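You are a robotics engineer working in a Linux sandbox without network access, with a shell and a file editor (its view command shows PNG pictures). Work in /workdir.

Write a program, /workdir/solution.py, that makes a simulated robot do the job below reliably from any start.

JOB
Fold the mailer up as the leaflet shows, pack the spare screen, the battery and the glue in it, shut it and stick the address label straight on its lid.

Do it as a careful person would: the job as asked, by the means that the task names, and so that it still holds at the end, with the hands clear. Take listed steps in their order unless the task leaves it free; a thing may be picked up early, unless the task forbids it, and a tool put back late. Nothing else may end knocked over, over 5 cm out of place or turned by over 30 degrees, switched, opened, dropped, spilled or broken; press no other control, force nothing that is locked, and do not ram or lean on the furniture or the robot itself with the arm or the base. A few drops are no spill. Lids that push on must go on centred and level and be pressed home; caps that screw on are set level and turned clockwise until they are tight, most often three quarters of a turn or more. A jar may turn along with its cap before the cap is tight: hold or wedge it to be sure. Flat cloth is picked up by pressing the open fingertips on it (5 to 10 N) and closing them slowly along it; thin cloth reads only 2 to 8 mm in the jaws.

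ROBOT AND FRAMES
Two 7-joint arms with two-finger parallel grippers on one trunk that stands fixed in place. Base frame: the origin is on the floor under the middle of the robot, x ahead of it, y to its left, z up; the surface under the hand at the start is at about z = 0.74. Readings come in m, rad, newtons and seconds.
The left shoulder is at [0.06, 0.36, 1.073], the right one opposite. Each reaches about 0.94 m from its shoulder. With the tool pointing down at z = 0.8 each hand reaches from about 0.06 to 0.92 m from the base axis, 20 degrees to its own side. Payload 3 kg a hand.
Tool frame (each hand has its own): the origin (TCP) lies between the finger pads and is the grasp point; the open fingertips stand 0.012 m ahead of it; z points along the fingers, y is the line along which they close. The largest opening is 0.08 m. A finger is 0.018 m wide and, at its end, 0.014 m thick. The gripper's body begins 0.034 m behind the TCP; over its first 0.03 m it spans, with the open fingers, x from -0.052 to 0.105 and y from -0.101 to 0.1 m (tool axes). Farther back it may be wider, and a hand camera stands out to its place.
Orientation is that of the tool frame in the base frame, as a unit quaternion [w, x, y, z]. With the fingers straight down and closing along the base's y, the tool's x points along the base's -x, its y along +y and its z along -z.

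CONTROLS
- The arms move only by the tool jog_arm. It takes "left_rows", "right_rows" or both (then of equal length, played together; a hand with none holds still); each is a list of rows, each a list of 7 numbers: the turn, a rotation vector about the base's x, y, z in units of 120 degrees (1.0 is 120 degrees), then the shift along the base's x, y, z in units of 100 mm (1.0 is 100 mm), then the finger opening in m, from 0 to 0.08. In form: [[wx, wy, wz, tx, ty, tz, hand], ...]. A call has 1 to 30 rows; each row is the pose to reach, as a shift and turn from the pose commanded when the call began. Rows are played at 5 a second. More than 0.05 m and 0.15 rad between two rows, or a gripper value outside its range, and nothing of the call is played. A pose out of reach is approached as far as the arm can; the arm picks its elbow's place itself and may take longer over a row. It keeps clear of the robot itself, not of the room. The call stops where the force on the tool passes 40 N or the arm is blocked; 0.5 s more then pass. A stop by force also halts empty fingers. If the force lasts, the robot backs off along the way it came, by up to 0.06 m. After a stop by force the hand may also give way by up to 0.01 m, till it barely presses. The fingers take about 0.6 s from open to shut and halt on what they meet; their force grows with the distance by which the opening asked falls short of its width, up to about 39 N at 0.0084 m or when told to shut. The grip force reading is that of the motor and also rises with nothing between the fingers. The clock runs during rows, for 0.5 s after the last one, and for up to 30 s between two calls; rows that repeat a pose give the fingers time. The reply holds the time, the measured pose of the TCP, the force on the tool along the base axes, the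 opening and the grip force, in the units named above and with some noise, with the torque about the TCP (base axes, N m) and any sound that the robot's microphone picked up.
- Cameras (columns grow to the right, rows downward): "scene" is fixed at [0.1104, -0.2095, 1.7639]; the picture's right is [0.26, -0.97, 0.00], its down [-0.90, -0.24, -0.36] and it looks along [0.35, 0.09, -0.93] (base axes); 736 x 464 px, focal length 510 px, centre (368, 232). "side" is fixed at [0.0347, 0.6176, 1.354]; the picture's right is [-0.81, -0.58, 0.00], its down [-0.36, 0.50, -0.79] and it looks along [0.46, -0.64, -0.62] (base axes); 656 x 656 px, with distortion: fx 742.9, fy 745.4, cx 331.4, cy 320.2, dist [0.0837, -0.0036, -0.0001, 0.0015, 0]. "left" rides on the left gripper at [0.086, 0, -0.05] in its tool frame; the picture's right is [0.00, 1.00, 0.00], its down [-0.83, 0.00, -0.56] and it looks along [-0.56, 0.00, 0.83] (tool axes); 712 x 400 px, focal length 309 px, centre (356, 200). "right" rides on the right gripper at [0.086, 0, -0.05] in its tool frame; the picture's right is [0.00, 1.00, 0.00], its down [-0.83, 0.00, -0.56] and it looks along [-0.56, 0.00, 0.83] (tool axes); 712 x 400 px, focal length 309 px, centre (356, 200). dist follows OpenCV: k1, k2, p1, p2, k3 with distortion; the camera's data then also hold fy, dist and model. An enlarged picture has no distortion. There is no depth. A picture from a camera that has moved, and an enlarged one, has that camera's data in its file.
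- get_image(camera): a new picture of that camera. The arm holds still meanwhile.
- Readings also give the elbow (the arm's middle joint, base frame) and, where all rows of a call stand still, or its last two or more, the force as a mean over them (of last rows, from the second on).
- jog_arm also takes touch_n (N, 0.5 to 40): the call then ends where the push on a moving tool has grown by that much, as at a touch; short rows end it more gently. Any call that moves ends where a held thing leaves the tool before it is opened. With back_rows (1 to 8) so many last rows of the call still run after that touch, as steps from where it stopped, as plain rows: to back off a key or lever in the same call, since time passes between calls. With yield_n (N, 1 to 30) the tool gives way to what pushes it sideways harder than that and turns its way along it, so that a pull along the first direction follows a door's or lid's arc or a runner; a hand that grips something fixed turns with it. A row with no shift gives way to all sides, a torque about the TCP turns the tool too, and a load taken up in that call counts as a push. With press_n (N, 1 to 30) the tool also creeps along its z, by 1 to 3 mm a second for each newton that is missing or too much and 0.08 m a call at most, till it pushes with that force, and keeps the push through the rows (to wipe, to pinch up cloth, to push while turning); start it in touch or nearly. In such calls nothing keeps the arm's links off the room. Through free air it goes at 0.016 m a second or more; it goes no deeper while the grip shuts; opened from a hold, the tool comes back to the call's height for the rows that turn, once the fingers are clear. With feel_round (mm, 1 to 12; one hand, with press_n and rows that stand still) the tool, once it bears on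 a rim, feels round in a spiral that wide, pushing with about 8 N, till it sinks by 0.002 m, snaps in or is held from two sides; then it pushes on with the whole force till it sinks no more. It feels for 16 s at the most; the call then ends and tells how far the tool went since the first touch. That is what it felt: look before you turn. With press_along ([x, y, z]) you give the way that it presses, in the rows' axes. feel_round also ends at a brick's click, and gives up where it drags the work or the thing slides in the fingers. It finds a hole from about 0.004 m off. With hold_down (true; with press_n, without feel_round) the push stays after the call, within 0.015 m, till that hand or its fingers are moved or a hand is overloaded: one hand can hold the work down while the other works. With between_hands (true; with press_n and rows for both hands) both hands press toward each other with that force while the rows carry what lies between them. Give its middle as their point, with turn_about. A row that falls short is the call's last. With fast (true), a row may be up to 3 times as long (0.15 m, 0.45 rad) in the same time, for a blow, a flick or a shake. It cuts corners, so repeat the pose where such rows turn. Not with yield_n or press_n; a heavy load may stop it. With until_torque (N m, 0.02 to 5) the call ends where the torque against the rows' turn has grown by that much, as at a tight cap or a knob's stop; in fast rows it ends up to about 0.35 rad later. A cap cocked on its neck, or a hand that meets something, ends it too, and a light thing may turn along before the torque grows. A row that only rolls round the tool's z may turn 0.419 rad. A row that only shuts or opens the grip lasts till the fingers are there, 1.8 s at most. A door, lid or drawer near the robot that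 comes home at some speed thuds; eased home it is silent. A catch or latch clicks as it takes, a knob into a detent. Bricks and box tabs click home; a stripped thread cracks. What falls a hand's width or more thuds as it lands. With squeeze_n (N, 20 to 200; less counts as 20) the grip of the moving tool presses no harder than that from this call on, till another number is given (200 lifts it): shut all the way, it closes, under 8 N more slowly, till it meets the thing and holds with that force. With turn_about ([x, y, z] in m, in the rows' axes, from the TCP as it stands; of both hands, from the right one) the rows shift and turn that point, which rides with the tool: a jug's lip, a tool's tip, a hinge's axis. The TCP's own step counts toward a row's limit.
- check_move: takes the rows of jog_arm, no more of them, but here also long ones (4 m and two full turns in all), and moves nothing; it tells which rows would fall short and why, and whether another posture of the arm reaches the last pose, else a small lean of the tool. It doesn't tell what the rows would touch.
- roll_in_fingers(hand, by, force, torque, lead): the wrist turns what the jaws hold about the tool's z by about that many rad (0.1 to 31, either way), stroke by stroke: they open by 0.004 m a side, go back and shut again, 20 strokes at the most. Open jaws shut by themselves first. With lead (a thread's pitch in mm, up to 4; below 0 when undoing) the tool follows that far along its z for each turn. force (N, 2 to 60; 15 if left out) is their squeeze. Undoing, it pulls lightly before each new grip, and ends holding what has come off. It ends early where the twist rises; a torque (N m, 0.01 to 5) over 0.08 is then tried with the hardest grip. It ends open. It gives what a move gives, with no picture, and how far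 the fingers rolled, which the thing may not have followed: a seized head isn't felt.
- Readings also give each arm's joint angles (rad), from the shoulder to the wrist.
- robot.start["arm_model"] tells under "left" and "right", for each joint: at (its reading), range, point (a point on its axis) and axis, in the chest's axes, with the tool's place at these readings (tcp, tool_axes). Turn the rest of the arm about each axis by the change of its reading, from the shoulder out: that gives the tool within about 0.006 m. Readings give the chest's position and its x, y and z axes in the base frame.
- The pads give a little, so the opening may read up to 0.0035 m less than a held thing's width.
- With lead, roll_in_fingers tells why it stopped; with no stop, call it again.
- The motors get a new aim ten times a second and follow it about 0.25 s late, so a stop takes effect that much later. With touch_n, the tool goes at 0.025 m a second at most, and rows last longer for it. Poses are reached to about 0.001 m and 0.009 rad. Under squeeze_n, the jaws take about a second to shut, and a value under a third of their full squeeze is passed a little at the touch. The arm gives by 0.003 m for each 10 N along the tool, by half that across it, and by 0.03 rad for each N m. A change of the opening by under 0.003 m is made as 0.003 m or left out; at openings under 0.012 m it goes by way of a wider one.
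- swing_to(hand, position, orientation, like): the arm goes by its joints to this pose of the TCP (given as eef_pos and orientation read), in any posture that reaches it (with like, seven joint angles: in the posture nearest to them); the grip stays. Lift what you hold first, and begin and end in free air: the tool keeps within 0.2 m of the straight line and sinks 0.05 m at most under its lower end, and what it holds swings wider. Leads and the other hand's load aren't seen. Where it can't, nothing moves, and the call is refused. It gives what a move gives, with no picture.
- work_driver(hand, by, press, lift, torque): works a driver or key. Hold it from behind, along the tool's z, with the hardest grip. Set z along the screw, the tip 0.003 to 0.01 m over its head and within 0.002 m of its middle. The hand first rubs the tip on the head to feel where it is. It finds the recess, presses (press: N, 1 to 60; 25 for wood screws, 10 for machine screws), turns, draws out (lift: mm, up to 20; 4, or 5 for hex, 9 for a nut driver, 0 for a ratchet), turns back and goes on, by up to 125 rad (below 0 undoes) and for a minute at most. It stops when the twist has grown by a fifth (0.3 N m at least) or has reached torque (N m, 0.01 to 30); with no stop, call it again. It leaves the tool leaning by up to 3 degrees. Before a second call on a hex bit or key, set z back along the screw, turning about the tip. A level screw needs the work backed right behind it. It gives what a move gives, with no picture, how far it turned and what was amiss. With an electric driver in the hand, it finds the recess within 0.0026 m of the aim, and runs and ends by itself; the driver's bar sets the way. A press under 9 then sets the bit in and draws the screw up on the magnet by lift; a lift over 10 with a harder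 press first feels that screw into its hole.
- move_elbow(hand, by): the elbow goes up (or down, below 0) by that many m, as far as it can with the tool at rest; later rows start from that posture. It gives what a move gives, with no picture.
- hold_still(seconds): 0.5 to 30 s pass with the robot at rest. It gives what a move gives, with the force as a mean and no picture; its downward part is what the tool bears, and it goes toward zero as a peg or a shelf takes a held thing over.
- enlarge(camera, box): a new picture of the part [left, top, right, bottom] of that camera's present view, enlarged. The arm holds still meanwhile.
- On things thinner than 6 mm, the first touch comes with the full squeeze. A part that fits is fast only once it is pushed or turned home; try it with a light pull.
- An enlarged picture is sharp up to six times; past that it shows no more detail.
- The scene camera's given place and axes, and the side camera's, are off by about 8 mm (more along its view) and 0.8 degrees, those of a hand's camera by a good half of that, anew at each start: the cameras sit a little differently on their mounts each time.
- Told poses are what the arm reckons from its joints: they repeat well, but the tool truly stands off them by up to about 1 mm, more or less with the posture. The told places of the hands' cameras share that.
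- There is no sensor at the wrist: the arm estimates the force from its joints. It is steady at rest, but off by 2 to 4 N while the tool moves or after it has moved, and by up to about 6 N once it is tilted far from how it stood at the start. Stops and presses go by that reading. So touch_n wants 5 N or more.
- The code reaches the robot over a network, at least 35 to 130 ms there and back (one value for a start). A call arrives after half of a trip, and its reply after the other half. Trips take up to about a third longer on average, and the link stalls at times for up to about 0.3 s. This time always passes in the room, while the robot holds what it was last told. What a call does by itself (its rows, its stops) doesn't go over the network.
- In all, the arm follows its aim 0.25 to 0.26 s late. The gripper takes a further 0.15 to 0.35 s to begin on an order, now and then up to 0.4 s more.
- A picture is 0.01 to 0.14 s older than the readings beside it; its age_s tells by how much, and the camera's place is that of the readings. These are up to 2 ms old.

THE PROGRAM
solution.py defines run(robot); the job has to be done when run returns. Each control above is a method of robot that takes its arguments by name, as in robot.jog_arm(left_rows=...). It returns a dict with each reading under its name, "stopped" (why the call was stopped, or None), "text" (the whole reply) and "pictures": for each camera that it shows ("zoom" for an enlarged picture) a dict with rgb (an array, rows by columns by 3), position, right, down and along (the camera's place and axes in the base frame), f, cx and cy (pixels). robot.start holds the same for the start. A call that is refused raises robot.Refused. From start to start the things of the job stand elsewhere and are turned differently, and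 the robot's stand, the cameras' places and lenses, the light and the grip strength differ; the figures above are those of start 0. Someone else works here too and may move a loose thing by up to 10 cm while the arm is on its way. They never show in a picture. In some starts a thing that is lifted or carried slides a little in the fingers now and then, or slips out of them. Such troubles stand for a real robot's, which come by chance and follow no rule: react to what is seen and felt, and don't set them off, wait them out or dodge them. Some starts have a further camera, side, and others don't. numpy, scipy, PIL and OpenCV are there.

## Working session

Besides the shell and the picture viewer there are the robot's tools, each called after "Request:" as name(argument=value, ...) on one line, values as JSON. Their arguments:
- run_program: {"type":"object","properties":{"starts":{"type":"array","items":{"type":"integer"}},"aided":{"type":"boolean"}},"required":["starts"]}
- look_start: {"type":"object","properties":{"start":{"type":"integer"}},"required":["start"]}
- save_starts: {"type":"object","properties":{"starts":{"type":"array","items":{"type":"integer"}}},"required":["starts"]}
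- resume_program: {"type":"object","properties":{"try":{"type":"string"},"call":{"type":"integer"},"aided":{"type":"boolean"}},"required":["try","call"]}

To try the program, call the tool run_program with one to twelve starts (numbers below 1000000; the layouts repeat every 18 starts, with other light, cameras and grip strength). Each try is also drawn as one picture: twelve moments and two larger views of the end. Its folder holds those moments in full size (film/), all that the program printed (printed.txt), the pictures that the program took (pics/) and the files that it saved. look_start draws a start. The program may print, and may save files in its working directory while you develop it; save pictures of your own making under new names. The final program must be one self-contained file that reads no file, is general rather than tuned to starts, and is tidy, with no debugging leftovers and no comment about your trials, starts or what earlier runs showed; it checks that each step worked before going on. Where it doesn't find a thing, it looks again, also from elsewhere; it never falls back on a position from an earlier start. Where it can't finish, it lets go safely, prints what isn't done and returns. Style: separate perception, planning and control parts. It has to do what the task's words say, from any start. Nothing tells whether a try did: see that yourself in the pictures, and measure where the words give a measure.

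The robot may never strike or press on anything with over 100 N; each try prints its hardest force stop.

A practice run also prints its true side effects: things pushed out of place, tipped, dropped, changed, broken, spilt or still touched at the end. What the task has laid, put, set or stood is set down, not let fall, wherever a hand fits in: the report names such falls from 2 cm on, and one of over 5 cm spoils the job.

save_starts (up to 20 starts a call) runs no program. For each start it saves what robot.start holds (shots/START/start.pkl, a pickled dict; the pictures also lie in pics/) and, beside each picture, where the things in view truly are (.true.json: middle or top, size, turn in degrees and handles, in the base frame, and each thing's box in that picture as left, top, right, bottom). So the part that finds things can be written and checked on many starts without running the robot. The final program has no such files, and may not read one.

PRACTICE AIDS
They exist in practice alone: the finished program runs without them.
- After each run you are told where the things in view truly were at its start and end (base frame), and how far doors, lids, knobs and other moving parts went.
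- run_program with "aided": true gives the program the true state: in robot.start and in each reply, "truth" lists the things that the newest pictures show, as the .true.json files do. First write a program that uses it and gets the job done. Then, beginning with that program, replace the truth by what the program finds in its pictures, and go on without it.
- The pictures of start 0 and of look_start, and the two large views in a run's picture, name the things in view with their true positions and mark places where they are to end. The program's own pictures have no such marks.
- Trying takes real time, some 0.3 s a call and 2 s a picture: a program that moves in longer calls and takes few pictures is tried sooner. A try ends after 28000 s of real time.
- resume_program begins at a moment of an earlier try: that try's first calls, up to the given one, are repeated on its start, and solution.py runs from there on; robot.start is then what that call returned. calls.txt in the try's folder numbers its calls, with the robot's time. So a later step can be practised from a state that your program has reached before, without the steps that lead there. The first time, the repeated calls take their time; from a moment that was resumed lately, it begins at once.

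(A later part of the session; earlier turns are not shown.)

```bash
cd /workdir && ls && wc -l src/*.py && cat src/a_geometry.py src/b_model.py
```

```text
__pycache__
brief.sh
cls.py
col.py
dev
exp
geo.py
last.sh
lay
ld.py
lds.py
mk.sh
mont.py
off.py
pics
rect.py
res.sh
runs
shots
solution.py
src
start0
survey.py
t1.py
t2.py
tab.py
top.py
  115 src/a_geometry.py
  115 src/b_model.py
  345 src/c_perception.py
  162 src/d1_layout.py
  242 src/d2_poses.py
  111 src/e_rig.py
  616 src/f_job.py
 1706 total
"""Folds a mailer from its flat blank, packs it, shuts it and sticks the address label on its lid.

Lengths are in mm and angles in degrees. The world frame is the robot's base frame, raised to the table top.
The mailer's frame lies in the middle of its floor, with x toward its right wall and y toward its back wall.
"""
import contextlib
import itertools
import re
from collections import namedtuple
from functools import partial

import cv2
import numpy as np
from scipy import ndimage, stats
from scipy.spatial.transform import Rotation

# ======================================================================================================
# Geometry
# ======================================================================================================

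EX, EY, EZ = np.eye(3)
TABLE_TOP = np.array([0.0, 0.0, 0.74])
HANDS = ('left', 'right')
OTHER = {'left': 'right', 'right': 'left'}
SIGN = {'left': -1, 'right': 1}


class Trouble(Exception):
    """A step has gone wrong."""


def vec(*values):
    return np.array(values, float)


def sin(angle):
    return np.sin(np.radians(angle))


def cos(angle):
    return np.cos(np.radians(angle))


def norm(v):
    return float(np.linalg.norm(v))


def unit(v):
    return np.asarray(v, float) / norm(v)


def wrap(angle, period=360):
    return (angle + period / 2) % period - period / 2


def turn(axis, angle=1.0):
    """The rotation by angle * |axis| about axis."""
    return cv2.Rodrigues(np.radians(angle * np.asarray(axis, float)))[0]


def turn_between(a, b):
    """The rotation vector that takes the axes a to the axes b."""
    return np.degrees(Rotation.from_matrix(b @ a.T).as_rotvec())


def heading(angle):
    return vec(cos(angle), sin(angle), 0)


def lean(toward, angle):
    return EZ * cos(angle) + unit(toward) * sin(angle)


def rectangle(x0, x1, y0, y1):
    return [(x0, y0), (x1, y0), (x1, y1), (x0, y1)]


class Pose(namedtuple('Pose', 'tip axes opening')):
    """A hand in the world: the point between its fingertips, its tool axes and its opening."""

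    def moved(self, shift):
        return self._replace(tip=self.tip + shift)

    def opened(self, opening):
        return self._replace(opening=opening)


class Frame:
    """An upright frame on the table. Mirrored in x, it lets one routine serve either side of the mailer."""

    def __init__(self, x=0.0, y=0.0, yaw=0.0, mirror=1):
        self.origin, self.yaw = vec(x, y, 0), yaw
        self.axes = turn(EZ, yaw) @ np.diag([mirror, 1.0, 1.0])

    def side(self, hand):
        return Frame(*self.origin[:2], self.yaw, SIGN[hand])

    def point(self, p):
        return np.asarray(p, float) @ self.axes.T + self.origin

    def local(self, p):
        return (np.asarray(p, float) - self.origin) @ self.axes

    def pose(self, tip, up, camera, opening):
        """up leads from the fingertips to the wrist, camera to the side on which the hand's camera rides."""
        z = -self.axes @ unit(up)
        x = self.axes @ camera
        x = unit(x - z * (x @ z))
        return Pose(self.point(tip), np.c_[x, np.cross(z, x), z], opening)

    def shift(self, pose, *by):
        return pose.moved(self.axes @ vec(*by))


WORLD = Frame()


# ======================================================================================================
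# Models of the things
# ======================================================================================================

class Part:
    """An upright prism. A panel of the mailer also hangs from a parent, by a crease through a point along an axis."""

    def __init__(self, corners, height, parent=None, crease=None, axis=None):
        self.corners, self.height = np.array(corners, float), height
        self.parent, self.crease, self.axis = parent, crease, axis
        points, tangents = [], []
        for a, b in zip(self.corners, np.roll(self.corners, -1, axis=0)):
            count = int(norm(b - a) / 6) + 1
            points += [a + (b - a) * (k + 0.5) / count for k in range(count)]
            tangents += [unit(b - a)] * count
        self.edge, self.tangent = np.pad(points, ((0, 0), (0, 1))), np.pad(tangents, ((0, 0), (0, 1)))
        self.solid = np.array([(x, y, z) for z in (0, height) for x, y in self.corners])


CARD = 3.0


def blank_panels():
    def panel(corners, parent, crease, axis, flip=(1, 1)):
        return Part(np.array(corners) * flip, CARD, parent, vec(*crease, CARD / 2), vec(*axis, 0))

    panels = {
        'floor': Part(rectangle(-88, 88, -49, 49), CARD),
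        'front': panel(rectangle(-86.5, 86.5, -113, -49), 'floor', (0, -49), (-1, 0)),
        'back': panel(rectangle(-86.5, 86.5, 49, 114), 'floor', (0, 49), (1, 0)),
        'lid': panel(rectangle(-78.5, 78.5, 114, 208.5), 'back', (0, 114), (1, 0)),
        'tuck': panel([(-73, 208.5), (73, 208.5), (73, 248), (67, 261), (52, 267.5), (-52, 267.5), (-67, 261),
                       (-73, 248)], 'lid', (0, 208.5), (1, 0))}
    ear = [(85, 52.6), (126, 52.6), (130, 57), (130, 97), (106, 112), (85, 113)]
    lining = [(160.1, -47), (222.5, -43), (222.5, -9.5), (225.5, -9.5), (225.5, 9.5), (222.5, 9.5), (222.5, 43),
              (160.1, 47)]
    wing = [(77, 118), (90, 120), (105, 129), (120, 142), (134, 158), (134, 184), (77, 204)]
    for side, s in SIGN.items():
        for name, corners, parent, x, flip_y in (
                ('wall', rectangle(88.4, 153.1, -50.5, 50.5), 'floor', 88.4, 1),
                ('rim', rectangle(153.1, 160.1, -47.5, 47.5), side + ' wall', 153.1, 1),
                ('lining', lining, side + ' rim', 160.1, 1),
                ('front ear', ear, 'front', 85, -1),
                ('back ear', ear, 'back', 85, 1),
                ('wing', wing, 'lid', 77, 1)):
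            panels[f'{side} {name}'] = panel(corners, parent, (x * s, 0), (0, -s), (s, flip_y))
    return panels


class Thing(dict):
    """Where a thing lies: its x, y, yaw and perhaps z, and the angles of its creases under the panels' names."""

    def __init__(self, parts, state):
        super().__init__({name: 0.0 for name, part in parts.items() if part.parent}, **state)
        self.parts = parts

    def but(self, changes):
        return Thing(self.parts, {**self, **changes})

    def at(self, frame):
        return self.but(dict(x=frame.origin[0], y=frame.origin[1], yaw=frame.yaw))

    @property
    def frame(self):
        return Frame(self['x'], self['y'], self['yaw'])

    def placed(self):
        """The axes and the origin of every part, in the world."""
        places = {}
        for name, part in self.parts.items():
            if part.parent is None:
                places[name] = turn(EZ, self['yaw']), vec(self['x'], self['y'], self.get('z', 0))
            else:
                axes, origin = places[part.parent]
                folded = axes @ turn(part.axis, self[name])
                places[name] = folded, origin + (axes - folded) @ part.crease
        return places

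    def spot(self, name, *point):
        axes, origin = self.placed()[name]
        return axes @ vec(*point) + origin

    def solids(self):
        return [self.parts[name].solid @ axes.T + origin for name, (axes, origin) in self.placed().items()]

    def outline(self):
        return np.vstack([self.parts[name].edge @ axes.T + origin for name, (axes, origin) in self.placed().items()])


def block(length, width, height, y=0.0):
    return {'body': Part(rectangle(-length / 2, length / 2, y - width / 2, y + width / 2), height)}


def fingers(hand):
    """The corners of two solids that amply hold the fingers of a hand."""
    corners = np.array([(x, hand.opening / 2 + y, z) for x in (-14, 14) for y, z in ((-4, 4), (19, 4), (-4, -46), (34, -46))])
    return [hand.tip + (corners * (1, side, 1)) @ hand.axes.T for side in (1, -1)]


def side_angles(side, wall, rim, lining):
    return {side + ' wall': wall, side + ' rim': rim, side + ' lining': lining}


# A side wall is locked, or it has sprung back from there, or it has hardly been lifted.
SIDE_STATES = ((90, 90, 90), (43, 25, 45), (70, 60, 60), (20, 15, 35), (2, 5, 20))
PANELS = blank_panels()
BLANK = Thing(PANELS, dict(x=0.0, y=0.0, yaw=0.0))
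ITEM_SIZES = {'spare screen': (132, 58, 16), 'battery': (85, 48, 16), 'glue': (115, 24, 18)}
ITEM_COLOURS = {'spare screen': 'orange', 'battery': 'blue', 'glue': 'white'}
LABEL = block(60, 85, 0)
LABEL_END = block(60, 25, 0, y=30)
FEEDER_HEIGHT = 75
FEEDER = block(120, 118, FEEDER_HEIGHT, y=40)
```

```bash
cd /workdir && cat src/c_perception.py
```

```text
# ======================================================================================================
# Perception
# ======================================================================================================

def chroma(rgb):
    """How red against blue, how green against both and how bright each pixel is, in logarithms."""
    red, green, blue = np.log(cv2.GaussianBlur(rgb.astype(np.float32), (0, 0), 0.8) + 4).transpose(2, 0, 1)
    return np.dstack([red - blue, green - (red + blue) / 2, green])


def sample(image, pixels):
    flat = pixels.reshape(-1, pixels.shape[-2], 2).astype(np.float32)
    return cv2.remap(image.astype(np.float32), flat, None, cv2.INTER_LINEAR).reshape(pixels.shape[:-1])


def fill_hull(canvas, pixels):
    return cv2.fillConvexPoly(canvas, cv2.convexHull(np.round(pixels * 8).astype(np.int32)), 1, shift=3)


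class Camera:
    """What is learnt of a camera: how it is turned and shifted on its mount, and how it shows the table."""

    def __init__(self):
        self.mount = np.zeros(6)
        self.table_colour = None


class View:
    """A hand's picture, with its pixels sorted by colour. Colours are judged against that of the table."""

    def __init__(self, picture, camera, hand):
        self.camera, self.rgb = camera, picture['rgb']
        self.position = (np.array(picture['position']) - TABLE_TOP) * 1000
        self.axes = np.c_[picture['right'], picture['down'], picture['along']]
        self.focal, self.centre = picture['f'], vec(picture['cx'], picture['cy']) - 0.5
        colour = chroma(self.rgb)
        if camera.table_colour is None:
            camera.table_colour = self.commonest_colour(colour)
        red, green, bright = (colour - camera.table_colour).transpose(2, 0, 1)
        table = (red > -0.17) & (red < 0.13 + 0.3 * np.minimum(bright, 0)) & (abs(green) < 0.05)
        masks = {'table': table,
                 'card': (red > 0.5) & (red < 1.05) & (green > 0.015) & (bright > -1.2),
                 'orange': (red > 0.8) & (green < 0.015),
                 'blue': red < -0.19,
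                 'white': (abs(red - 0.3) < 0.17) & (bright > 0.2),
                 'dark': (red > -0.1) & (red < 0.45) & (bright < -0.35) & ~table,
                 'any': True}
        self.clear = self.cover(fingers(hand)) == 0
        self.masks = {name: mask & self.clear for name, mask in masks.items()}
        self.warmth = self.rgb[..., 0] - np.exp(camera.table_colour[0]) * self.rgb[..., 2]
        self.evidence = cv2.resize(self.masks['card'].astype(np.float32) - self.masks['table'], None, fx=0.5, fy=0.5,
                                   interpolation=cv2.INTER_AREA)

    def contrast(self, colour):
        """A level that falls at the edge of a thing of that colour, and what lies inside and outside that edge."""
        masks = self.masks
        if colour == 'paper':
            return self.rgb[..., 2], masks['white'], ~masks['white'] & self.clear
        inside = masks['card'] if colour == 'card' else ~masks['table'] & ~masks['card'] & self.clear
        return self.warmth * (-1 if colour == 'blue' else 1), inside, masks['table']

    def commonest_colour(self, colour):
        grid = np.array(list(itertools.product(np.arange(400, 750, 8), np.arange(-550, 550, 8), [0])))
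        pixels = np.round(self.project(grid)).astype(int)
        pixels = pixels[self.within(pixels)]
        seen = colour[pixels[:, 1], pixels[:, 0]]
        counts, bins = np.histogram(seen[:, 0], np.arange(-1.2, 0.1, 0.04))
        peak = bins[np.convolve(counts, [1, 2, 3, 2, 1], 'same').argmax()] + 0.02
        return np.median(seen[abs(seen[:, 0] - peak) < 0.15], axis=0)

    def project(self, points):
        mount = self.camera.mount
        local = ((points - self.position) @ self.axes - mount[3:]) @ turn(mount[:3])
        return self.centre + self.focal * local[..., :2] / np.maximum(local[..., 2:], 10)

    def within(self, pixels, margin=0):
        return ((pixels >= margin) & (pixels <= vec(*self.rgb.shape[1::-1]) - 1 - margin)).all(axis=-1)

    def cover(self, solids, scale=1.0):
        """The pixels that convex solids cover."""
        canvas = np.zeros([int(n * scale) for n in self.rgb.shape[:2]], np.uint8)
        for corners in solids:
            fill_hull(canvas, (self.project(corners) + 0.5) * scale - 0.5)
        return canvas


class TopView:
    """The views laid over one another, as seen from straight above on a level plane."""
    CELL = 3.0
    CORNER = vec(100, -850)
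    SHAPE = (320, 570)

    def __init__(self, views, height=0.0):
        self.points = np.dstack([*(np.indices(self.SHAPE) * self.CELL + self.CORNER[:, None, None]),
                                 np.full(self.SHAPE, height)])
        self.views = [(view, view.project(self.points)) for view in views]

    def seen(self, colour):
        """1 where any view shows that colour."""
        return np.max([sample(view.masks[colour], pixels) for view, pixels in self.views], axis=0)

    def cells(self, points):
        return (np.asarray(points)[..., :2] - self.CORNER) / self.CELL

    def draw(self, thing, canvas, cells):
        for corners in thing.solids():
            fill_hull(canvas, cells(corners)[:, ::-1])
        return canvas

    def match(self, parts, inside, around, yaws, allowed=None):
        """The place at which a shape covers the most of `inside` and has the most of `around` round it."""
        reach = max(norm(corner) for part in parts.values() for corner in part.corners)
        half = int(reach / self.CELL) + 7
        best = (-np.inf, None)
        for yaw in yaws:
            shape = self.draw(Thing(parts, dict(x=0, y=0, yaw=yaw)), np.zeros((2 * half + 1,) * 2, np.uint8),
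                              lambda points: points[:, :2] / self.CELL + half)
            distance = ndimage.distance_transform_edt(1 - shape)
            ring = (distance > 1.5) & (distance < 5)
            score = sum(cv2.filter2D(image, -1, (kernel / kernel.sum()).astype(np.float32), borderType=0)
                        for image, kernel in ((inside, shape), (around, ring))) / 2
            if allowed is not None:
                score[~allowed] = -np.inf
            cell = np.unravel_index(score.argmax(), score.shape)
            if score[cell] > best[0]:
                best = (score[cell], Thing(parts, dict(zip(('x', 'y', 'yaw'), (*self.points[cell][:2], yaw)))))
        return best


class Edges:
    """Points on the outline of a thing in a view, and where the picture has its edge near each of them."""

    def __init__(self, thing, view, colour, reach):
        self.view = view
        places = thing.placed()
        names = np.concatenate([[name] * len(part.edge) for name, part in thing.parts.items()] * 2)
        local = np.vstack([part.edge for part in thing.parts.values()] * 2)
        rise = np.concatenate([[part.height] * len(part.edge) for part in thing.parts.values()] * 2)[:, None] * EZ
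        tangent = np.vstack([part.tangent * way for way in (1, -1) for part in thing.parts.values()])
        self.names = names
        low, high, ahead = (self.pixels(places, points) for points in (local, local + rise, local + tangent))
        normal = (ahead - low) @ np.array([[0, -1], [1, 0]])
        normal /= np.linalg.norm(normal, axis=1, keepdims=True) + 1e-9
        upper = ((high - low) * normal).sum(axis=1, keepdims=True) > 0
        local, pixels = local + rise * upper, np.where(upper, high, low)
        covered = sample(view.cover(thing.solids(), 2.0), (self.across(pixels, normal, vec(1.3, 2.5, 4)) + 0.25) * 2)
        keep = (covered.max(axis=1) < 0.4) & view.within(pixels, 4)
        self.expected = int(keep.sum())
        offset, found = self.search(pixels[keep], normal[keep], colour, reach) if self.expected else ([], [])
        keep = np.flatnonzero(keep)[found]
        self.names, self.local, self.normal = names[keep], local[keep], normal[keep]
        self.target = pixels[keep] + normal[keep] * np.array(offset)[found, None]

    def pixels(self, places, local):
        points = np.zeros_like(local)
        for name, (axes, origin) in places.items():
            mine = self.names == name
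            points[mine] = local[mine] @ axes.T + origin
        return self.view.project(points)

    @staticmethod
    def across(pixels, normal, offsets):
        return pixels[:, None] + normal[:, None] * offsets[:, None]

    def search(self, pixels, normal, colour, reach):
        """Finds, along each normal, the step from the thing's colour to that of its ground."""
        offsets = np.arange(-reach - 3, reach + 3.1, 0.5)
        line = self.across(pixels, normal, offsets)
        level, inner, outer = (sample(image, line) for image in self.view.contrast(colour))
        fall = (level[:, 4:-8] - level[:, 8:-4]) * (inner[:, :-12] + inner[:, 3:-9] > 0.9) * (outer[:, 12:] > 0.5)
        best = (fall / (1 + (offsets[6:-6] / reach) ** 2)).argmax(axis=1)
        rows = np.arange(len(best))
        window = level[rows[:, None], best[:, None] + np.arange(13)]
        slope = np.maximum(window[:, :-1] - window[:, 1:], 0) ** 2 + 1e-9
        offset = offsets[best] + 0.25 + 0.5 * (slope @ np.arange(12)) / slope.sum(axis=1)
        return offset, fall[rows, best] > 4

    def misfit(self, places):
        return ((self.pixels(places, self.local) - self.target) * self.normal).sum(axis=1)


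def refine(thing, views, doubt, colour='card', cameras=(), reaches=(10, 6, 3, 3)):
    """Fits the outline of a thing to the views.

    doubt names the unknowns of the thing and tells how far off each may be. The mounts of the given cameras
    are fitted along with them. Returns the thing and the share of its outline that the pictures bear out.
    """
    keys = list(doubt)
    spread = vec(*doubt.values(), *[0.4, 0.4, 0.4, 4, 4, 4] * len(cameras))
    prior = vec(*[thing[key] for key in keys], *[0] * (6 * len(cameras)))
    values = np.concatenate([prior[:len(keys)], *[camera.mount for camera in cameras]])

    def apply(values):
        for camera, mount in zip(cameras, values[len(keys):].reshape(-1, 6)):
            camera.mount = mount.copy()
        return thing.but(dict(zip(keys, values)))

    def misfit(values):
        places = apply(values).placed()
        return np.concatenate([found.misfit(places) for found in edges])

    for reach in reaches:
        edges = [Edges(apply(values), view, colour, reach) for view in views]
        error = misfit(values)
        slopes = np.array([(misfit(values + step) - error) / 0.01 for step in np.eye(len(values)) * 0.01]).T
        change = np.zeros(len(values))
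        for _ in range(6):
            weights = 1 / (1 + ((error + slopes @ change) / (reach / 5)) ** 2) / (reach / 3) ** 2
            change = np.linalg.solve((slopes.T * weights) @ slopes + np.diag(spread ** -2),
                                     (prior - values) / spread ** 2 - (slopes.T * weights) @ error)
        values = values + change
    share = (abs(misfit(values)) < 1.5).sum() / max(1, sum(found.expected for found in edges))
    return apply(values), share


def find_blank(views):
    top = TopView(views, CARD)
    card, table = top.seen('card'), top.seen('table')
    score, blank = top.match(PANELS, card - table, table - card, range(-180, 180, 4))
    return blank if score > 0.6 else None


def filling(thing, views, colour):
    """The share of a thing's silhouettes that shows a colour."""
    covers = [(view, view.cover(thing.solids()) > 0) for view in views]
    return (sum(view.masks[colour][cover].sum() for view, cover in covers)
            / max(1, sum(view.clear[cover].sum() for view, cover in covers)))


def track(mailer, views, choices):
    """Finds the mailer again. Each of the choices lists the ways in which some of its creases may now stand."""
    unsure = {name for options in choices for option in options for name in option}

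    def merit(guess):
        solids = guess.solids()
        return (sum((view.cover(solids, 0.5) * view.evidence).sum() for view in views)
                - 0.2 * sum(abs(guess[name] - mailer[name]) for name in unsure))

    def shifts(guess, step):
        return [guess.but({key: guess[key] + way * step * scale}) for way in (1, -1)
                for key, scale in (('x', 1), ('y', 1), ('yaw', 0.4))]

    for best in [mailer] + shifts(mailer, 110):
        for steps in ((32, 16, 8, 4), (8, 4)):
            for step in steps:
                while (near := max([best] + shifts(best, step), key=merit)) is not best:
                    best = near
            for options in choices:
                best = max([best, *map(best.but, options)], key=merit)
        doubt = {name: 4 if name in unsure else 1.5 for name, part in PANELS.items()
                 if part.parent and (name in unsure or abs(best[name]) > 3)}
        best, _ = refine(best, views, dict(doubt, x=10, y=10, yaw=3), reaches=(8, 5, 3, 3))
        if filling(best, views, 'card') > 0.6 and filling(best, views, 'table') < 0.04:
            return best
    return None


def find_item(name, views, near=None):
    """Finds one of the things to be packed, anywhere on the table or within 150 mm of a place."""
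    length, width, height = ITEM_SIZES[name]
    colour, top = ITEM_COLOURS[name], TopView(views, height)
    own, table = top.seen(colour), top.seen('table')
    allowed = None if near is None else np.linalg.norm(top.points[..., :2] - near[:2], axis=2) < 150
    other = np.maximum(top.seen('card'), table * (1 - own / 2))
    score, item = top.match(block(length, width, height), own - other, other - own, range(0, 180, 6), allowed)
    if score < 0.4:
        return None
    return refine(item, views, dict(x=6, y=6, yaw=5), colour, reaches=(6, 4, 3))[0]


def find_label(views):
    """Finds the label on its feeder. Its free end points along the -y of its frame."""
    top = TopView(views, FEEDER_HEIGHT)
    white, dark, table = top.seen('white'), top.seen('dark'), top.seen('table')
    allowed = ndimage.uniform_filter(table, 80) > 0.4
    score, label = top.match(LABEL, white - table, dark - white, range(0, 180, 6), allowed)
    if score < 0.4:
        return None

    def darkness_behind(guess):
        points = guess.frame.point([(x, y, 0) for x in range(-45, 46, 9) for y in range(52, 90, 6)])
        return sample(dark - table, top.cells(points)[None, :, ::-1]).mean()

    label = max((label.but({'z': FEEDER_HEIGHT, 'yaw': label['yaw'] - half}) for half in (0, 180)), key=darkness_behind)
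    return refine(label, views, dict(x=6, y=6, yaw=5), 'paper', reaches=(6, 4, 3))[0]


def find_laid_label(parts, frame, height, views):
    """Finds the label, or a part of it, near the middle of the lid."""
    def fit(y):
        guess = Thing(parts, dict(z=height)).at(Frame(*frame.point((0, y, 0))[:2], frame.yaw))
        return refine(guess, views, dict(x=15, y=15, yaw=8), 'paper', reaches=(14, 8, 4, 3))

    label, share = max(map(fit, (0, -10, 10)), key=lambda result: result[1])
    return label if share > 0.3 and filling(label, views, 'white') > 0.5 else None


class Table:
    """The front and left edges of the table, and the fixed things that stand on it."""

    def __init__(self, views, loose, feeder):
        self.top = top = TopView(views)
        covered = self.distance_from(loose) < 15
        bare = ndimage.binary_opening(top.seen('table') > 0.5, iterations=2)
        patches, _ = ndimage.label(bare | covered)
        bare &= patches == np.bincount(patches[patches > 0]).argmax()
        x, y = top.points[..., 0], top.points[..., 1]
        front = self.edge(x, y, bare & (abs(y) < 450), covered)
        left = self.edge(-y.T[::-1], x.T[::-1], (bare & (front > 20) & (front < 350)).T[::-1], covered.T[::-1])
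        self.inward = np.minimum(front, left[::-1].T)
        blocked = ndimage.binary_opening((self.inward > 15) & ~bare & ~covered & (top.seen('any') > 0.5), iterations=4)
        self.free = self.signed_distance(blocked | (self.distance_from([feeder]) < 0))

    @staticmethod
    def edge(depth, along, bare, covered):
        """How far each cell lies behind the line at which the bare table begins, going down the columns."""
        columns = np.flatnonzero(bare.any(axis=0))
        first = bare[:, columns].argmax(axis=0)
        plain = ~covered[np.maximum(first - 3, 0), columns]
        cells = first[plain], columns[plain]
        slope, offset = stats.siegelslopes(depth[cells], along[cells])
        return depth - offset - slope * along

    def signed_distance(self, mask):
        return (ndimage.distance_transform_edt(~mask) - ndimage.distance_transform_edt(mask)) * self.top.CELL

    def distance_from(self, things):
        """A chart of the distance from the things."""
        canvas = np.zeros(self.top.SHAPE, np.uint8)
        for thing in things:
            self.top.draw(thing, canvas, self.top.cells)
        return self.signed_distance(canvas > 0)

    def read(self, chart, points):
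        return ndimage.map_coordinates(chart, self.top.cells(points).T, order=1, mode='nearest').min()

    def room(self, points):
        """The least distance of the points from a fixed thing."""
        return self.read(self.free, points)

    def support(self, points):
        """The least distance by which the points lie inside the table's edge."""
        return self.read(self.inward, points)
```

```bash
cd /workdir && cat src/d1_layout.py src/d2_poses.py
```

```text
# ======================================================================================================
# Planning: where to work
# ======================================================================================================

SHOULDERS = {'left': vec(60, 360, 333), 'right': vec(60, -360, 333)}
OUTWARD = {'left': EY, 'right': -EY}
HAND_OUTLINE = np.array([(0, 103, 0), (0, -103, 0), (20, 60, 0), (20, -60, 0), (-20, 60, 0), (-20, -60, 0),
                         (105, 22, 0), (105, -22, 0), (-55, 22, 0), (-55, -22, 0)])


def area(*rectangles):
    return {str(bounds): Part(rectangle(*bounds), 0) for bounds in rectangles}


# The front and back walls are raised with the blank lying crosswise, so that each hand has one end of it on its
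# own side; the rest is done with the front wall toward the robot. These areas hold the blank and the hands.
CROSSWISE_AREA = area((-230, 230, -55, 55), (-135, 135, -240, 270), (-60, 110, 270, 370))
SQUARE_AREA = area((-375, 375, -45, 30), (-290, 290, -110, 110), (-220, 220, 0, 190), (-130, 130, 0, 280))


def wrist(hand, pose):
    """The wrist as seen from the shoulder."""
    return pose.tip - 219 * pose.axes[:, 2] - SHOULDERS[hand]


def reach_margin(hand, pose):
    """How far the wrist is from being too near the shoulder or too far from it."""
    span = norm(wrist(hand, pose))
    return min(span - 315, 775 - span)


def kept_from_shoulder(hand, pose, span):
    """The pose, moved outward on the level if that is needed to keep the wrist so far from the shoulder."""
    x, y, z = wrist(hand, pose)
    lack = np.sqrt(max(0, span ** 2 - z ** 2)) - np.hypot(x, y)
    return pose.moved(max(0, lack) * unit((x, y, 0)))


def hand_room(table, pose):
    return table.room(pose.tip + HAND_OUTLINE @ pose.axes.T)


def work_places(table):
    """The two places of the mailer, as the areas that the work takes up there."""
    def best(parts, yaw, footing, wish):
        turned = Thing(parts, dict(x=0, y=0, yaw=yaw))
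        outline, footing = turned.outline(), turned.frame.point([footing])

        def cost(place):
            place = vec(*place, 0)
            room = table.room(outline + place)
            return (8 * max(0, 20 - room) + 30 * max(0, 3 - room) + 20 * max(0, -table.support(footing + place))
                    + norm(place - wish))

        x, y = min(itertools.product(range(390, 680, 10), range(-120, 220, 10)), key=cost)
        return turned.but(dict(x=x, y=y))

    return best(CROSSWISE_AREA, 0, (-218, 0, 0), vec(470, -30, 0)), best(SQUARE_AREA, -90, (0, -75, 0), vec(470, 20, 0))


def offset_from(mailer, place):
    """How far the mailer is from a place; a degree counts as 3 mm."""
    return max(norm(mailer.frame.origin - place.frame.origin), 3 * abs(wrap(mailer['yaw'] - place['yaw'])))


def plan_route(mailer, place, table):
    """Frames that lead to a place: a shift to where there is room to turn, the turn and another shift."""
    start, goal = mailer.frame, place.frame
    outline = start.local(mailer.outline())[::2]
    change = wrap(goal.yaw - start.yaw)

    def route(via, change):
        stops = [vec(*start.origin[:2], start.yaw), vec(*via, start.yaw), vec(*via, start.yaw + change),
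                 vec(*goal.origin[:2], start.yaw + change)]
        return [start] + [Frame(*values) for a, b in zip(stops, stops[1:])
                          for values in np.linspace(a, b, int(norm((b - a) * (1, 1, 3)) / 15) + 2)[1:]]

    def cost(frames):
        crowding = sum(max(0, 20 - table.room(frame.point(outline))) for frame in frames)
        overhang = sum(max(0, 60 - table.support(frame.point([(0, 30, 0)]))) for frame in frames)
        return crowding + overhang + 3 * len(frames)

    vias = [start.origin[:2]] + [goal.origin[:2] + (x, y) for x in range(-120, 91, 30) for y in range(-90, 151, 30)]
    return min((route(via, change) for via in vias), key=cost)


# The flat blank is carried between two closed hands, each with its fingertips in an inside corner of the outline.
CORNER_PAIRS = [((130 * s, 50.5), (-130 * s, -50.5)) for s in (1, -1)] + [((73 * s, 208.5), (-130 * s, -50.5)) for s in (1, -1)]
SHOVES = [((130, 50.5), -EX), ((-130, 50.5), EX), ((0, -113), EY), ((0, 267.5), -EY)]
CAMERA_SIDES = (EX, EY, -EX, -EY)


def corner_pose(frame, corner, camera, z=1.7, gap=0.7):
    half = vec(9, 13.3) if camera[0] else vec(13.3, 9)
    return frame.pose((*(corner + np.sign(corner) * (half + gap)), z), EZ, camera, 0)


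def corner_margins(hand, corner, camera, route, table):
    """How amply a hand can keep its fingertips in a corner, at each frame of a route."""
    poses = [corner_pose(frame, corner, camera) for frame in route]
    return np.array([min(reach_margin(hand, pose), hand_room(table, pose) - 10, table.support([pose.tip]) - 15,
                         (pose.axes[:, 0] @ OUTWARD[hand] - cos(100)) * 200) for pose in poses])


def plan_corner_grip(route, table):
    """The corner and the camera's side for each hand that last for the longest part of the route, and that part."""
    options = []
    for pair in CORNER_PAIRS + [pair[::-1] for pair in CORNER_PAIRS]:
        apart = np.array([(frame.axes[1, :2] @ unit(np.subtract(*pair)) - cos(52)) * 200 for frame in route])
        if apart[0] < -10:
            continue
        choices = [[(corner, camera, corner_margins(hand, corner, camera, route, table)) for camera in CAMERA_SIDES]
                   for hand, corner in zip(HANDS, pair)]
        for left, right in itertools.product(*choices):
            margins = np.minimum.accumulate(np.min([apart, left[2], right[2]], axis=0))
            options.append((margins, {'left': left[:2], 'right': right[:2]}))
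    for slack in (0, 10):
        margins, grip = max(options, key=lambda option: ((option[0] > -slack).sum(), np.minimum(option[0], 40).mean()))
        count = (margins > -slack).sum()
        if count >= min(5, len(route)):
            return grip, route[:count]
    return None


def plan_shove(mailer, place, table):
    """Where two hands find no room, one pushes the blank straight on toward its middle, to where they do."""
    start, options = mailer.frame, []
    outline = start.local(mailer.outline())
    for (corner, way), length, hand, camera in itertools.product(SHOVES, (40, 60, 90), HANDS, CAMERA_SIDES):
        route = [Frame(*start.point(way * ahead)[:2], start.yaw) for ahead in range(0, length + 1, 10)]
        margin = min(corner_margins(hand, corner, camera, route, table).min(), table.support([route[-1].origin]) - 50,
                     (table.room(route[-1].point(outline)) - 5) / 3, start.point((*corner, 0)) @ OUTWARD[hand] + 50)
        if margin > -10:
            options.append((norm(route[-1].origin - place.frame.origin) - 3 * min(margin, 20), {hand: (corner, camera)}, route))
    for _, grip, route in sorted(options, key=lambda option: option[0]):
        if plan_corner_grip(plan_route(mailer.at(route[-1]), place, table), table):
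            return grip, route
    raise Trouble('there is no way to get hold of the blank')


def footprint(item, fingers_too=False):
    """Points all over the ground under an item, and with that the ground that the fingers need to take it."""
    length, width = item.parts['body'].corners.max(axis=0) + (0, 28 * fingers_too)
    return item.frame.point(list(itertools.product(np.linspace(-length, length, 9), np.linspace(-width, width, 7), [0])))


def plan_parking(item, others, busy, table):
    """A place for an item that is clear of the busy areas and from which it can be taken again."""
    chart, neighbours = table.distance_from(busy), table.distance_from(others)

    def cost(place):
        ground, pose = footprint(place), place.frame.pose((0, 0, 80), EZ, EX * np.sign(place['yaw'] - 45), 0)
        margins = (table.read(chart, ground) - 20, table.support(ground) - 12, hand_room(table, pose) - 30,
                   reach_margin('left', pose) - 20, table.read(neighbours, footprint(place, True)) - 10,
                   table.read(neighbours, ground) - 35)
        return (-20 * np.minimum(margins, 0).sum() - np.minimum(margins, 30).sum()
                + norm(place.frame.origin - item.frame.origin) / 20)

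    return min((item.but(dict(x=x, y=y, yaw=yaw)) for x in range(300, 821, 20) for y in range(200, 661, 20)
                for yaw in (0, 90)), key=cost)


# ======================================================================================================
# Planning: the poses of the hands
# ======================================================================================================

FINGER = 13.3
HOME_POSTURE = (0.2, 0.0, 0.0, 2.3, 0.0, 0.9, -1.4)


def home_pose(hand):
    return WORLD.pose(vec(450, 0, 330) + 270 * OUTWARD[hand], EZ, OUTWARD[hand], 80)


def survey_pose(hand, shift=0.0):
    return WORLD.pose(vec(380 + shift, 0, 450) + (300 + shift) * OUTWARD[hand], lean(EX, 10), -EX, 80)


def look_pose(hand, mailer, ahead=0):
    """High beside the mailer, with the camera looking in at it."""
    middle = np.clip(mailer.frame.point((0, 25, 0)), (400, -80, 0), (600, 170, 0))
    return WORLD.pose(middle + 175 * OUTWARD[hand] + vec(ahead, 0, 300), EZ, OUTWARD[hand], 80)


def jaw(frame, point, tilt, opening, out=EX, camera=-EY, inner=False, forward=0):
    """Jaws that close along `out` and lean that way. The point is the tip of the outer finger's pad, or with
    `inner` that of the inner finger's back."""
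    nod = turn(EX, forward)
    across = nod @ (out * cos(tilt) - EZ * sin(tilt))
    distance = -opening / 2 - FINGER if inner else opening / 2
    return frame.pose(vec(*point) - across * distance, nod @ lean(out, tilt), nod @ camera, opening)


def nose(frame, point, out, tilt=0):
    """Both fingertips side by side, with their inner edges at the point."""
    across = out * cos(tilt) - EZ * sin(tilt)
    return frame.pose(vec(*point) + 8.5 * across, lean(out, tilt), across, 60)


def fingertip(frame, point, up, camera, opening, along, ahead):
    """A hand with a given spot of its tips at the point: `ahead` toward the camera and `along` the jaws."""
    up = unit(up)
    camera = unit(camera - up * (up @ camera))
    return frame.pose(vec(*point) - camera * ahead - np.cross(up, camera) * along, up, camera, opening)


class EndWalls:
    """The front wall is worked by the right hand; the tuck flap, and the back wall by way of it, by the left."""

    def __init__(self, mailer):
        self.mailer, self.frame = mailer, mailer.frame.side('left')

    def front(self, y, z, tilt=2.5):
        return jaw(self.frame, (22, y, z), tilt, 80, -EY, EX)

    def back(self, y, z, tilt=2.5):
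        return jaw(self.frame, (0, y, z), tilt, 80, EY, -EX)

    def front_stop(self, y, z):
        return nose(self.frame, (0, y, z), -EY)

    def back_stop(self, y, z):
        return nose(self.frame, (0, y, z), EY)

    def hold(self, z):
        return Side(self.mailer, 'left').hold_flat(z)

    @staticmethod
    def level(z):
        """The lean that keeps the idle finger just over the card while the working one is at height z."""
        return max(-10, np.degrees(np.arcsin((3.5 - z) / (80 if z < 3.5 else 93))))

    def front_lift(self, angle, squeeze):
        z = 0.5 + (64 - squeeze) * sin(angle)
        return self.front(-46 - (67 - squeeze) * cos(angle), z, self.level(z))

    def tuck_lift(self, angle, squeeze):
        z = 0.5 + (59 - squeeze) * sin(angle)
        return self.back(205.5 + (62 - squeeze) * cos(angle), z - 3.5, self.level(z))

    def front_fold(self, angle):
        """Nearly upright while the wall is low, so as not to lift the mailer by it."""
        tilt = np.interp(angle, (70, 115), (8, 28))
        edge, slope = BLANK.but({'front': angle}).spot('front', 0, -113, 0), max(angle, 90 - tilt)
        return nose(self.frame, (0, edge[1] + 10 * cos(slope), max(5, edge[2] - 10 * sin(slope))), -EY, tilt)

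    def back_fold(self, angle):
        give = np.clip(0.8 * angle, 0, 8)
        angles = {'back': angle, 'lid': give, 'tuck': self.mailer['tuck'] + 0.35 * give}
        edge, slope = BLANK.but(angles).spot('tuck', 0, 267.5, 0), max(sum(angles.values()), 68)
        return nose(self.frame, (0, edge[1] - 12 * cos(slope), max(8, edge[2] - 12 * sin(slope))), EY, 22)

    def back_press(self, angle, radius=55):
        """On the outer face of the back wall, or further out on the lid."""
        return nose(self.frame, BLANK.but({'back': angle}).spot('back', 0, 49 + radius, 0), EY, 22)


class Side:
    """The poses in which a hand works on its own side of the mailer. x leads outward on that side."""
    # Ways of the fingers: x and z, then the lean and the opening, then y or the lean toward the robot.
    BACK_EAR_SWEEP = ((140, 45, 30), (125, 33, 30), (112, 22, 31), (100, 16, 33), (86, 14, 35), (73, 14, 37), (64, 19, 38), (54, 29, 38))
    SCOOP_FROM_TABLE = ((225, 12, 19, 0, -3), (219, 24, 27, 0, -3), (209, 39, 35, 0, -5), (194, 52, 42, 0, -8))
    SCOOP_OVER = ((178, 64, 45, 0), (157, 76, 45, 25), (132, 86, 45, 50))
    WALL_UP = ((148, 43, 45, 50), (122, 44, 45, 50), (105, 46, 45, 50), (91, 48, 45, 48))
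    LINING_DOWN = ((91, 47, 30, 43, 3), (90.5, 48, 15, 39, 6), (90.3, 50, 3, 36, 8))
    BACKING = ((91, 50, 55, 50),)
    BACKING_OFF = ((125, 72, 45, 50), (200, 130, 20, 50))
    # The wing's angle, and the place of the fingertips along the lid's x and z.
    WING_STROKE = np.array([(-15, 117, -31.4), (0, 117, -19.4), (10, 119.3, -7.9), (20, 119, 3), (30, 116.9, 12.4),
                            (50, 110.1, 25.9), (70, 97.2, 36.7), (90, 82.7, 41.5), (110, 65.8, 40), (130, 53.8, 34.2),
                            (150, 45.5, 26.9), (160, 41.7, 21.6)])

    def __init__(self, mailer, hand):
        self.mailer, self.frame = mailer, mailer.frame.side(hand)

    def shift(self, pose, *by):
        return self.frame.shift(pose, *by)

    def hold_flat(self, z):
        """Over the lining of a side wall that still lies flat."""
        return nose(self.frame, (178, 0, z + 17 * sin(15)), EX, 15)

    def on_ear(self, wall, angle, radius, height):
        """A point on the outer face of an ear."""
        shape = BLANK.but({wall: min(self.mailer[wall], 88), f'right {wall} ear': angle})
        return shape.spot(f'right {wall} ear', 85 + radius, (49 + height) * (1 if wall == 'back' else -1), 0)

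    def front_ear(self, angle):
        radius, height, forward, ahead = (np.interp(angle, (15, 60, 80, 105, 150), values) for values in (
            (36, 36, 34, 31, 34), (19, 22, 26, 32, 32), (0.33, 0.33, 0.3, 0.15, 0), (-8.5, -8.5, -8.5, 8.5, 8.5)))
        return fingertip(self.frame, self.on_ear('front', angle, radius, height), vec(0.42, -forward, 1), -EY, 0, -FINGER, ahead)

    def back_ear(self, angle):
        """Between the open jaws, for the hand's body to stay in front of the wing."""
        return fingertip(self.frame, self.on_ear('back', angle, 37, 22), vec(0.58, -0.1, 1), EX, 80, 40, -8.5)

    def back_ear_sweep(self, *point):
        return fingertip(self.frame, point, vec(0.4, -0.55, 1), -EY, 0, -FINGER, 0)

    def at_end(self, x, z, tilt=4, opening=54):
        """The outer finger's pad at the tab on the end of the lining."""
        return jaw(self.frame, (x, -3, z), tilt, opening)

    def lining_lift(self, angle, squeeze):
        return self.at_end(156.5 + (66.5 - squeeze) * cos(angle), (66.5 - squeeze) * sin(angle) - 1)

    def scoop(self, x, z, tilt, opening, y=-12):
        return jaw(self.frame, (x, y, z), tilt, opening, inner=True)

    def claw(self, x, z, tilt, opening, forward=0):
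        """The outer finger stands the wall up while the inner one turns the lining down."""
        return jaw(self.frame, (x, -12, z), tilt, opening, forward=forward)

    def pinch(self, z, opening):
        return self.claw(85 + opening / 2, z, 0, opening, 8)

    def tuck_grip(self, opening, lift=0, slant=0, **angles):
        shape = BLANK.but({name: angles.get(name, self.mailer[name]) for name in ('back', 'lid', 'tuck')})
        up = shape.placed()['tuck'][0] @ heading(90 - slant)
        return self.frame.pose(shape.spot('tuck', 65 * sin(slant), 243.5 + lift, CARD / 2), up, EX, opening)

    def wing_push(self, angle):
        shape = BLANK.but({'back': 90, 'lid': self.mailer['lid']})
        axes = shape.placed()['lid'][0]
        x, z = (np.interp(angle, self.WING_STROKE[:, 0], self.WING_STROKE[:, k]) for k in (1, 2))
        return self.frame.pose(shape.spot('lid', x, 171, z), axes @ lean(EX, 62), axes @ lean(-EX, 28), 0)

    def rim_hold(self, depth):
        return self.frame.pose(vec(90, 0, 68) - lean(EX, 42) * depth, lean(EX, 42), EX, 60)

    def label_pin(self, z):
        return fingertip(self.frame, (0, 30, z), vec(0.4, 0.85, 1), EY, 0, -FINGER, 8.5)

    def label_press(self, *point):
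        return self.frame.pose(point, EZ, EX, 0)

    def label_watch(self):
        return self.frame.pose((120, 50, 150), EZ, EX, 80)


def over_box(frame, x, y, z, opening):
    return frame.pose((x, y, z), EZ, -EX, opening)


def lid_swing(frame, lid, tuck, back=0):
    """The front finger's back on the tuck flap: it swings the lid over and keeps the flap turned in."""
    point = BLANK.but({'back': 90, 'lid': lid, 'tuck': tuck}).spot('tuck', 0, 251.5 - FINGER * (lid + tuck >= 90), -back)
    return over_box(frame, -5, point[1] + 25 + FINGER * (lid + tuck < 90), point[2], 50)


class Grasp(namedtuple('Grasp', 'way offset pitch')):
    """Across an item, 7 mm deep, with the camera toward one of its ends and the fingers `offset` that way."""

    def pose(self, item, lift, opening):
        height = item.get('z', 0) + item.parts['body'].height - 7 + lift
        return item.frame.pose((self.way * self.offset, 0, height), lean(EX * self.way, self.pitch), EX * self.way, opening)


def plan_grasp(item, offset, table, pitches=(0, 15, -15, 28, -28)):
    def cost(grasp):
        pose = grasp.pose(item, 0, 0)
        strain = max(0, -pose.axes[:, 0] @ unit(vec(-0.3, 1, 0)))
        return (max(0, 10 - reach_margin('left', pose)) + max(0, 5 - hand_room(table, pose)) / 2 + 100 * strain
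                + abs(grasp.pitch) / 10)

    return min((Grasp(way, offset, pitch) for way in (1, -1) for pitch in pitches), key=cost)


# The items are stacked in this order. They are held near one end and tilted, for the hand to stay clear of the walls.
Stowage = namedtuple('Stowage', 'floor roll pitch offset')
STOWAGE = {'spare screen': Stowage(3, 0, 22, 54), 'battery': Stowage(19, 3, 12, 30), 'glue': Stowage(35, 5, 0, 0)}


def stow_pose(frame, name, opening, lift=0):
    floor, roll, pitch, offset = STOWAGE[name]
    axes, half = turn(EX, roll) @ turn(EY, pitch), vec(*ITEM_SIZES[name]) / 2
    middle = vec(0, 0, floor + 0.5 + lift + abs(axes[2]) @ half)
    return frame.pose(middle + axes @ vec(-offset, 0, half[2] - 7), axes[:, 2], -axes[:, 0], opening)


# The places of the fingertips along the label and over the table, and their opening.
LABEL_PINCH = ((-31, 79.5, 24), (-26.5, 86.5, 12), (-26.3, 87, 0))
LABEL_PEEL = ((-20, 100, 0), (-5, 120, 0), (10, 140, 0), (15, 150, 0))
LABEL_LAYING = ((-12, 145, 0), (-10, 124, 0), (-15, 108, 0), (-22.5, 93, 0))
LID_TOP = 67.5


def label_grip(frame, swivel, y, z, opening):
    """The jaws hold the label's free end at a slope. The hand is swivelled outward in the plane of its pads."""
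    axes = turn(EX, -45) @ turn(EZ, swivel)
    return frame.pose((0, y, z), axes @ -EY, axes @ -EX, opening)


def plan_swivel(feeder):
    """The least swivel that keeps the wrist far enough from the shoulder."""
    return max(range(30, 60, 5), key=lambda swivel: min(10, *[
        reach_margin('right', label_grip(feeder, swivel, *at)) for at in LABEL_PINCH + LABEL_PEEL]))


def corrected(used, wanted, seen):
    """Working in the frame `used` has put a thing where it is `seen`. In this frame it will come where it is wanted."""
    return Frame(*wanted.point(seen.local(used.origin))[:2], used.yaw + wrap(wanted.yaw - seen.yaw))
```

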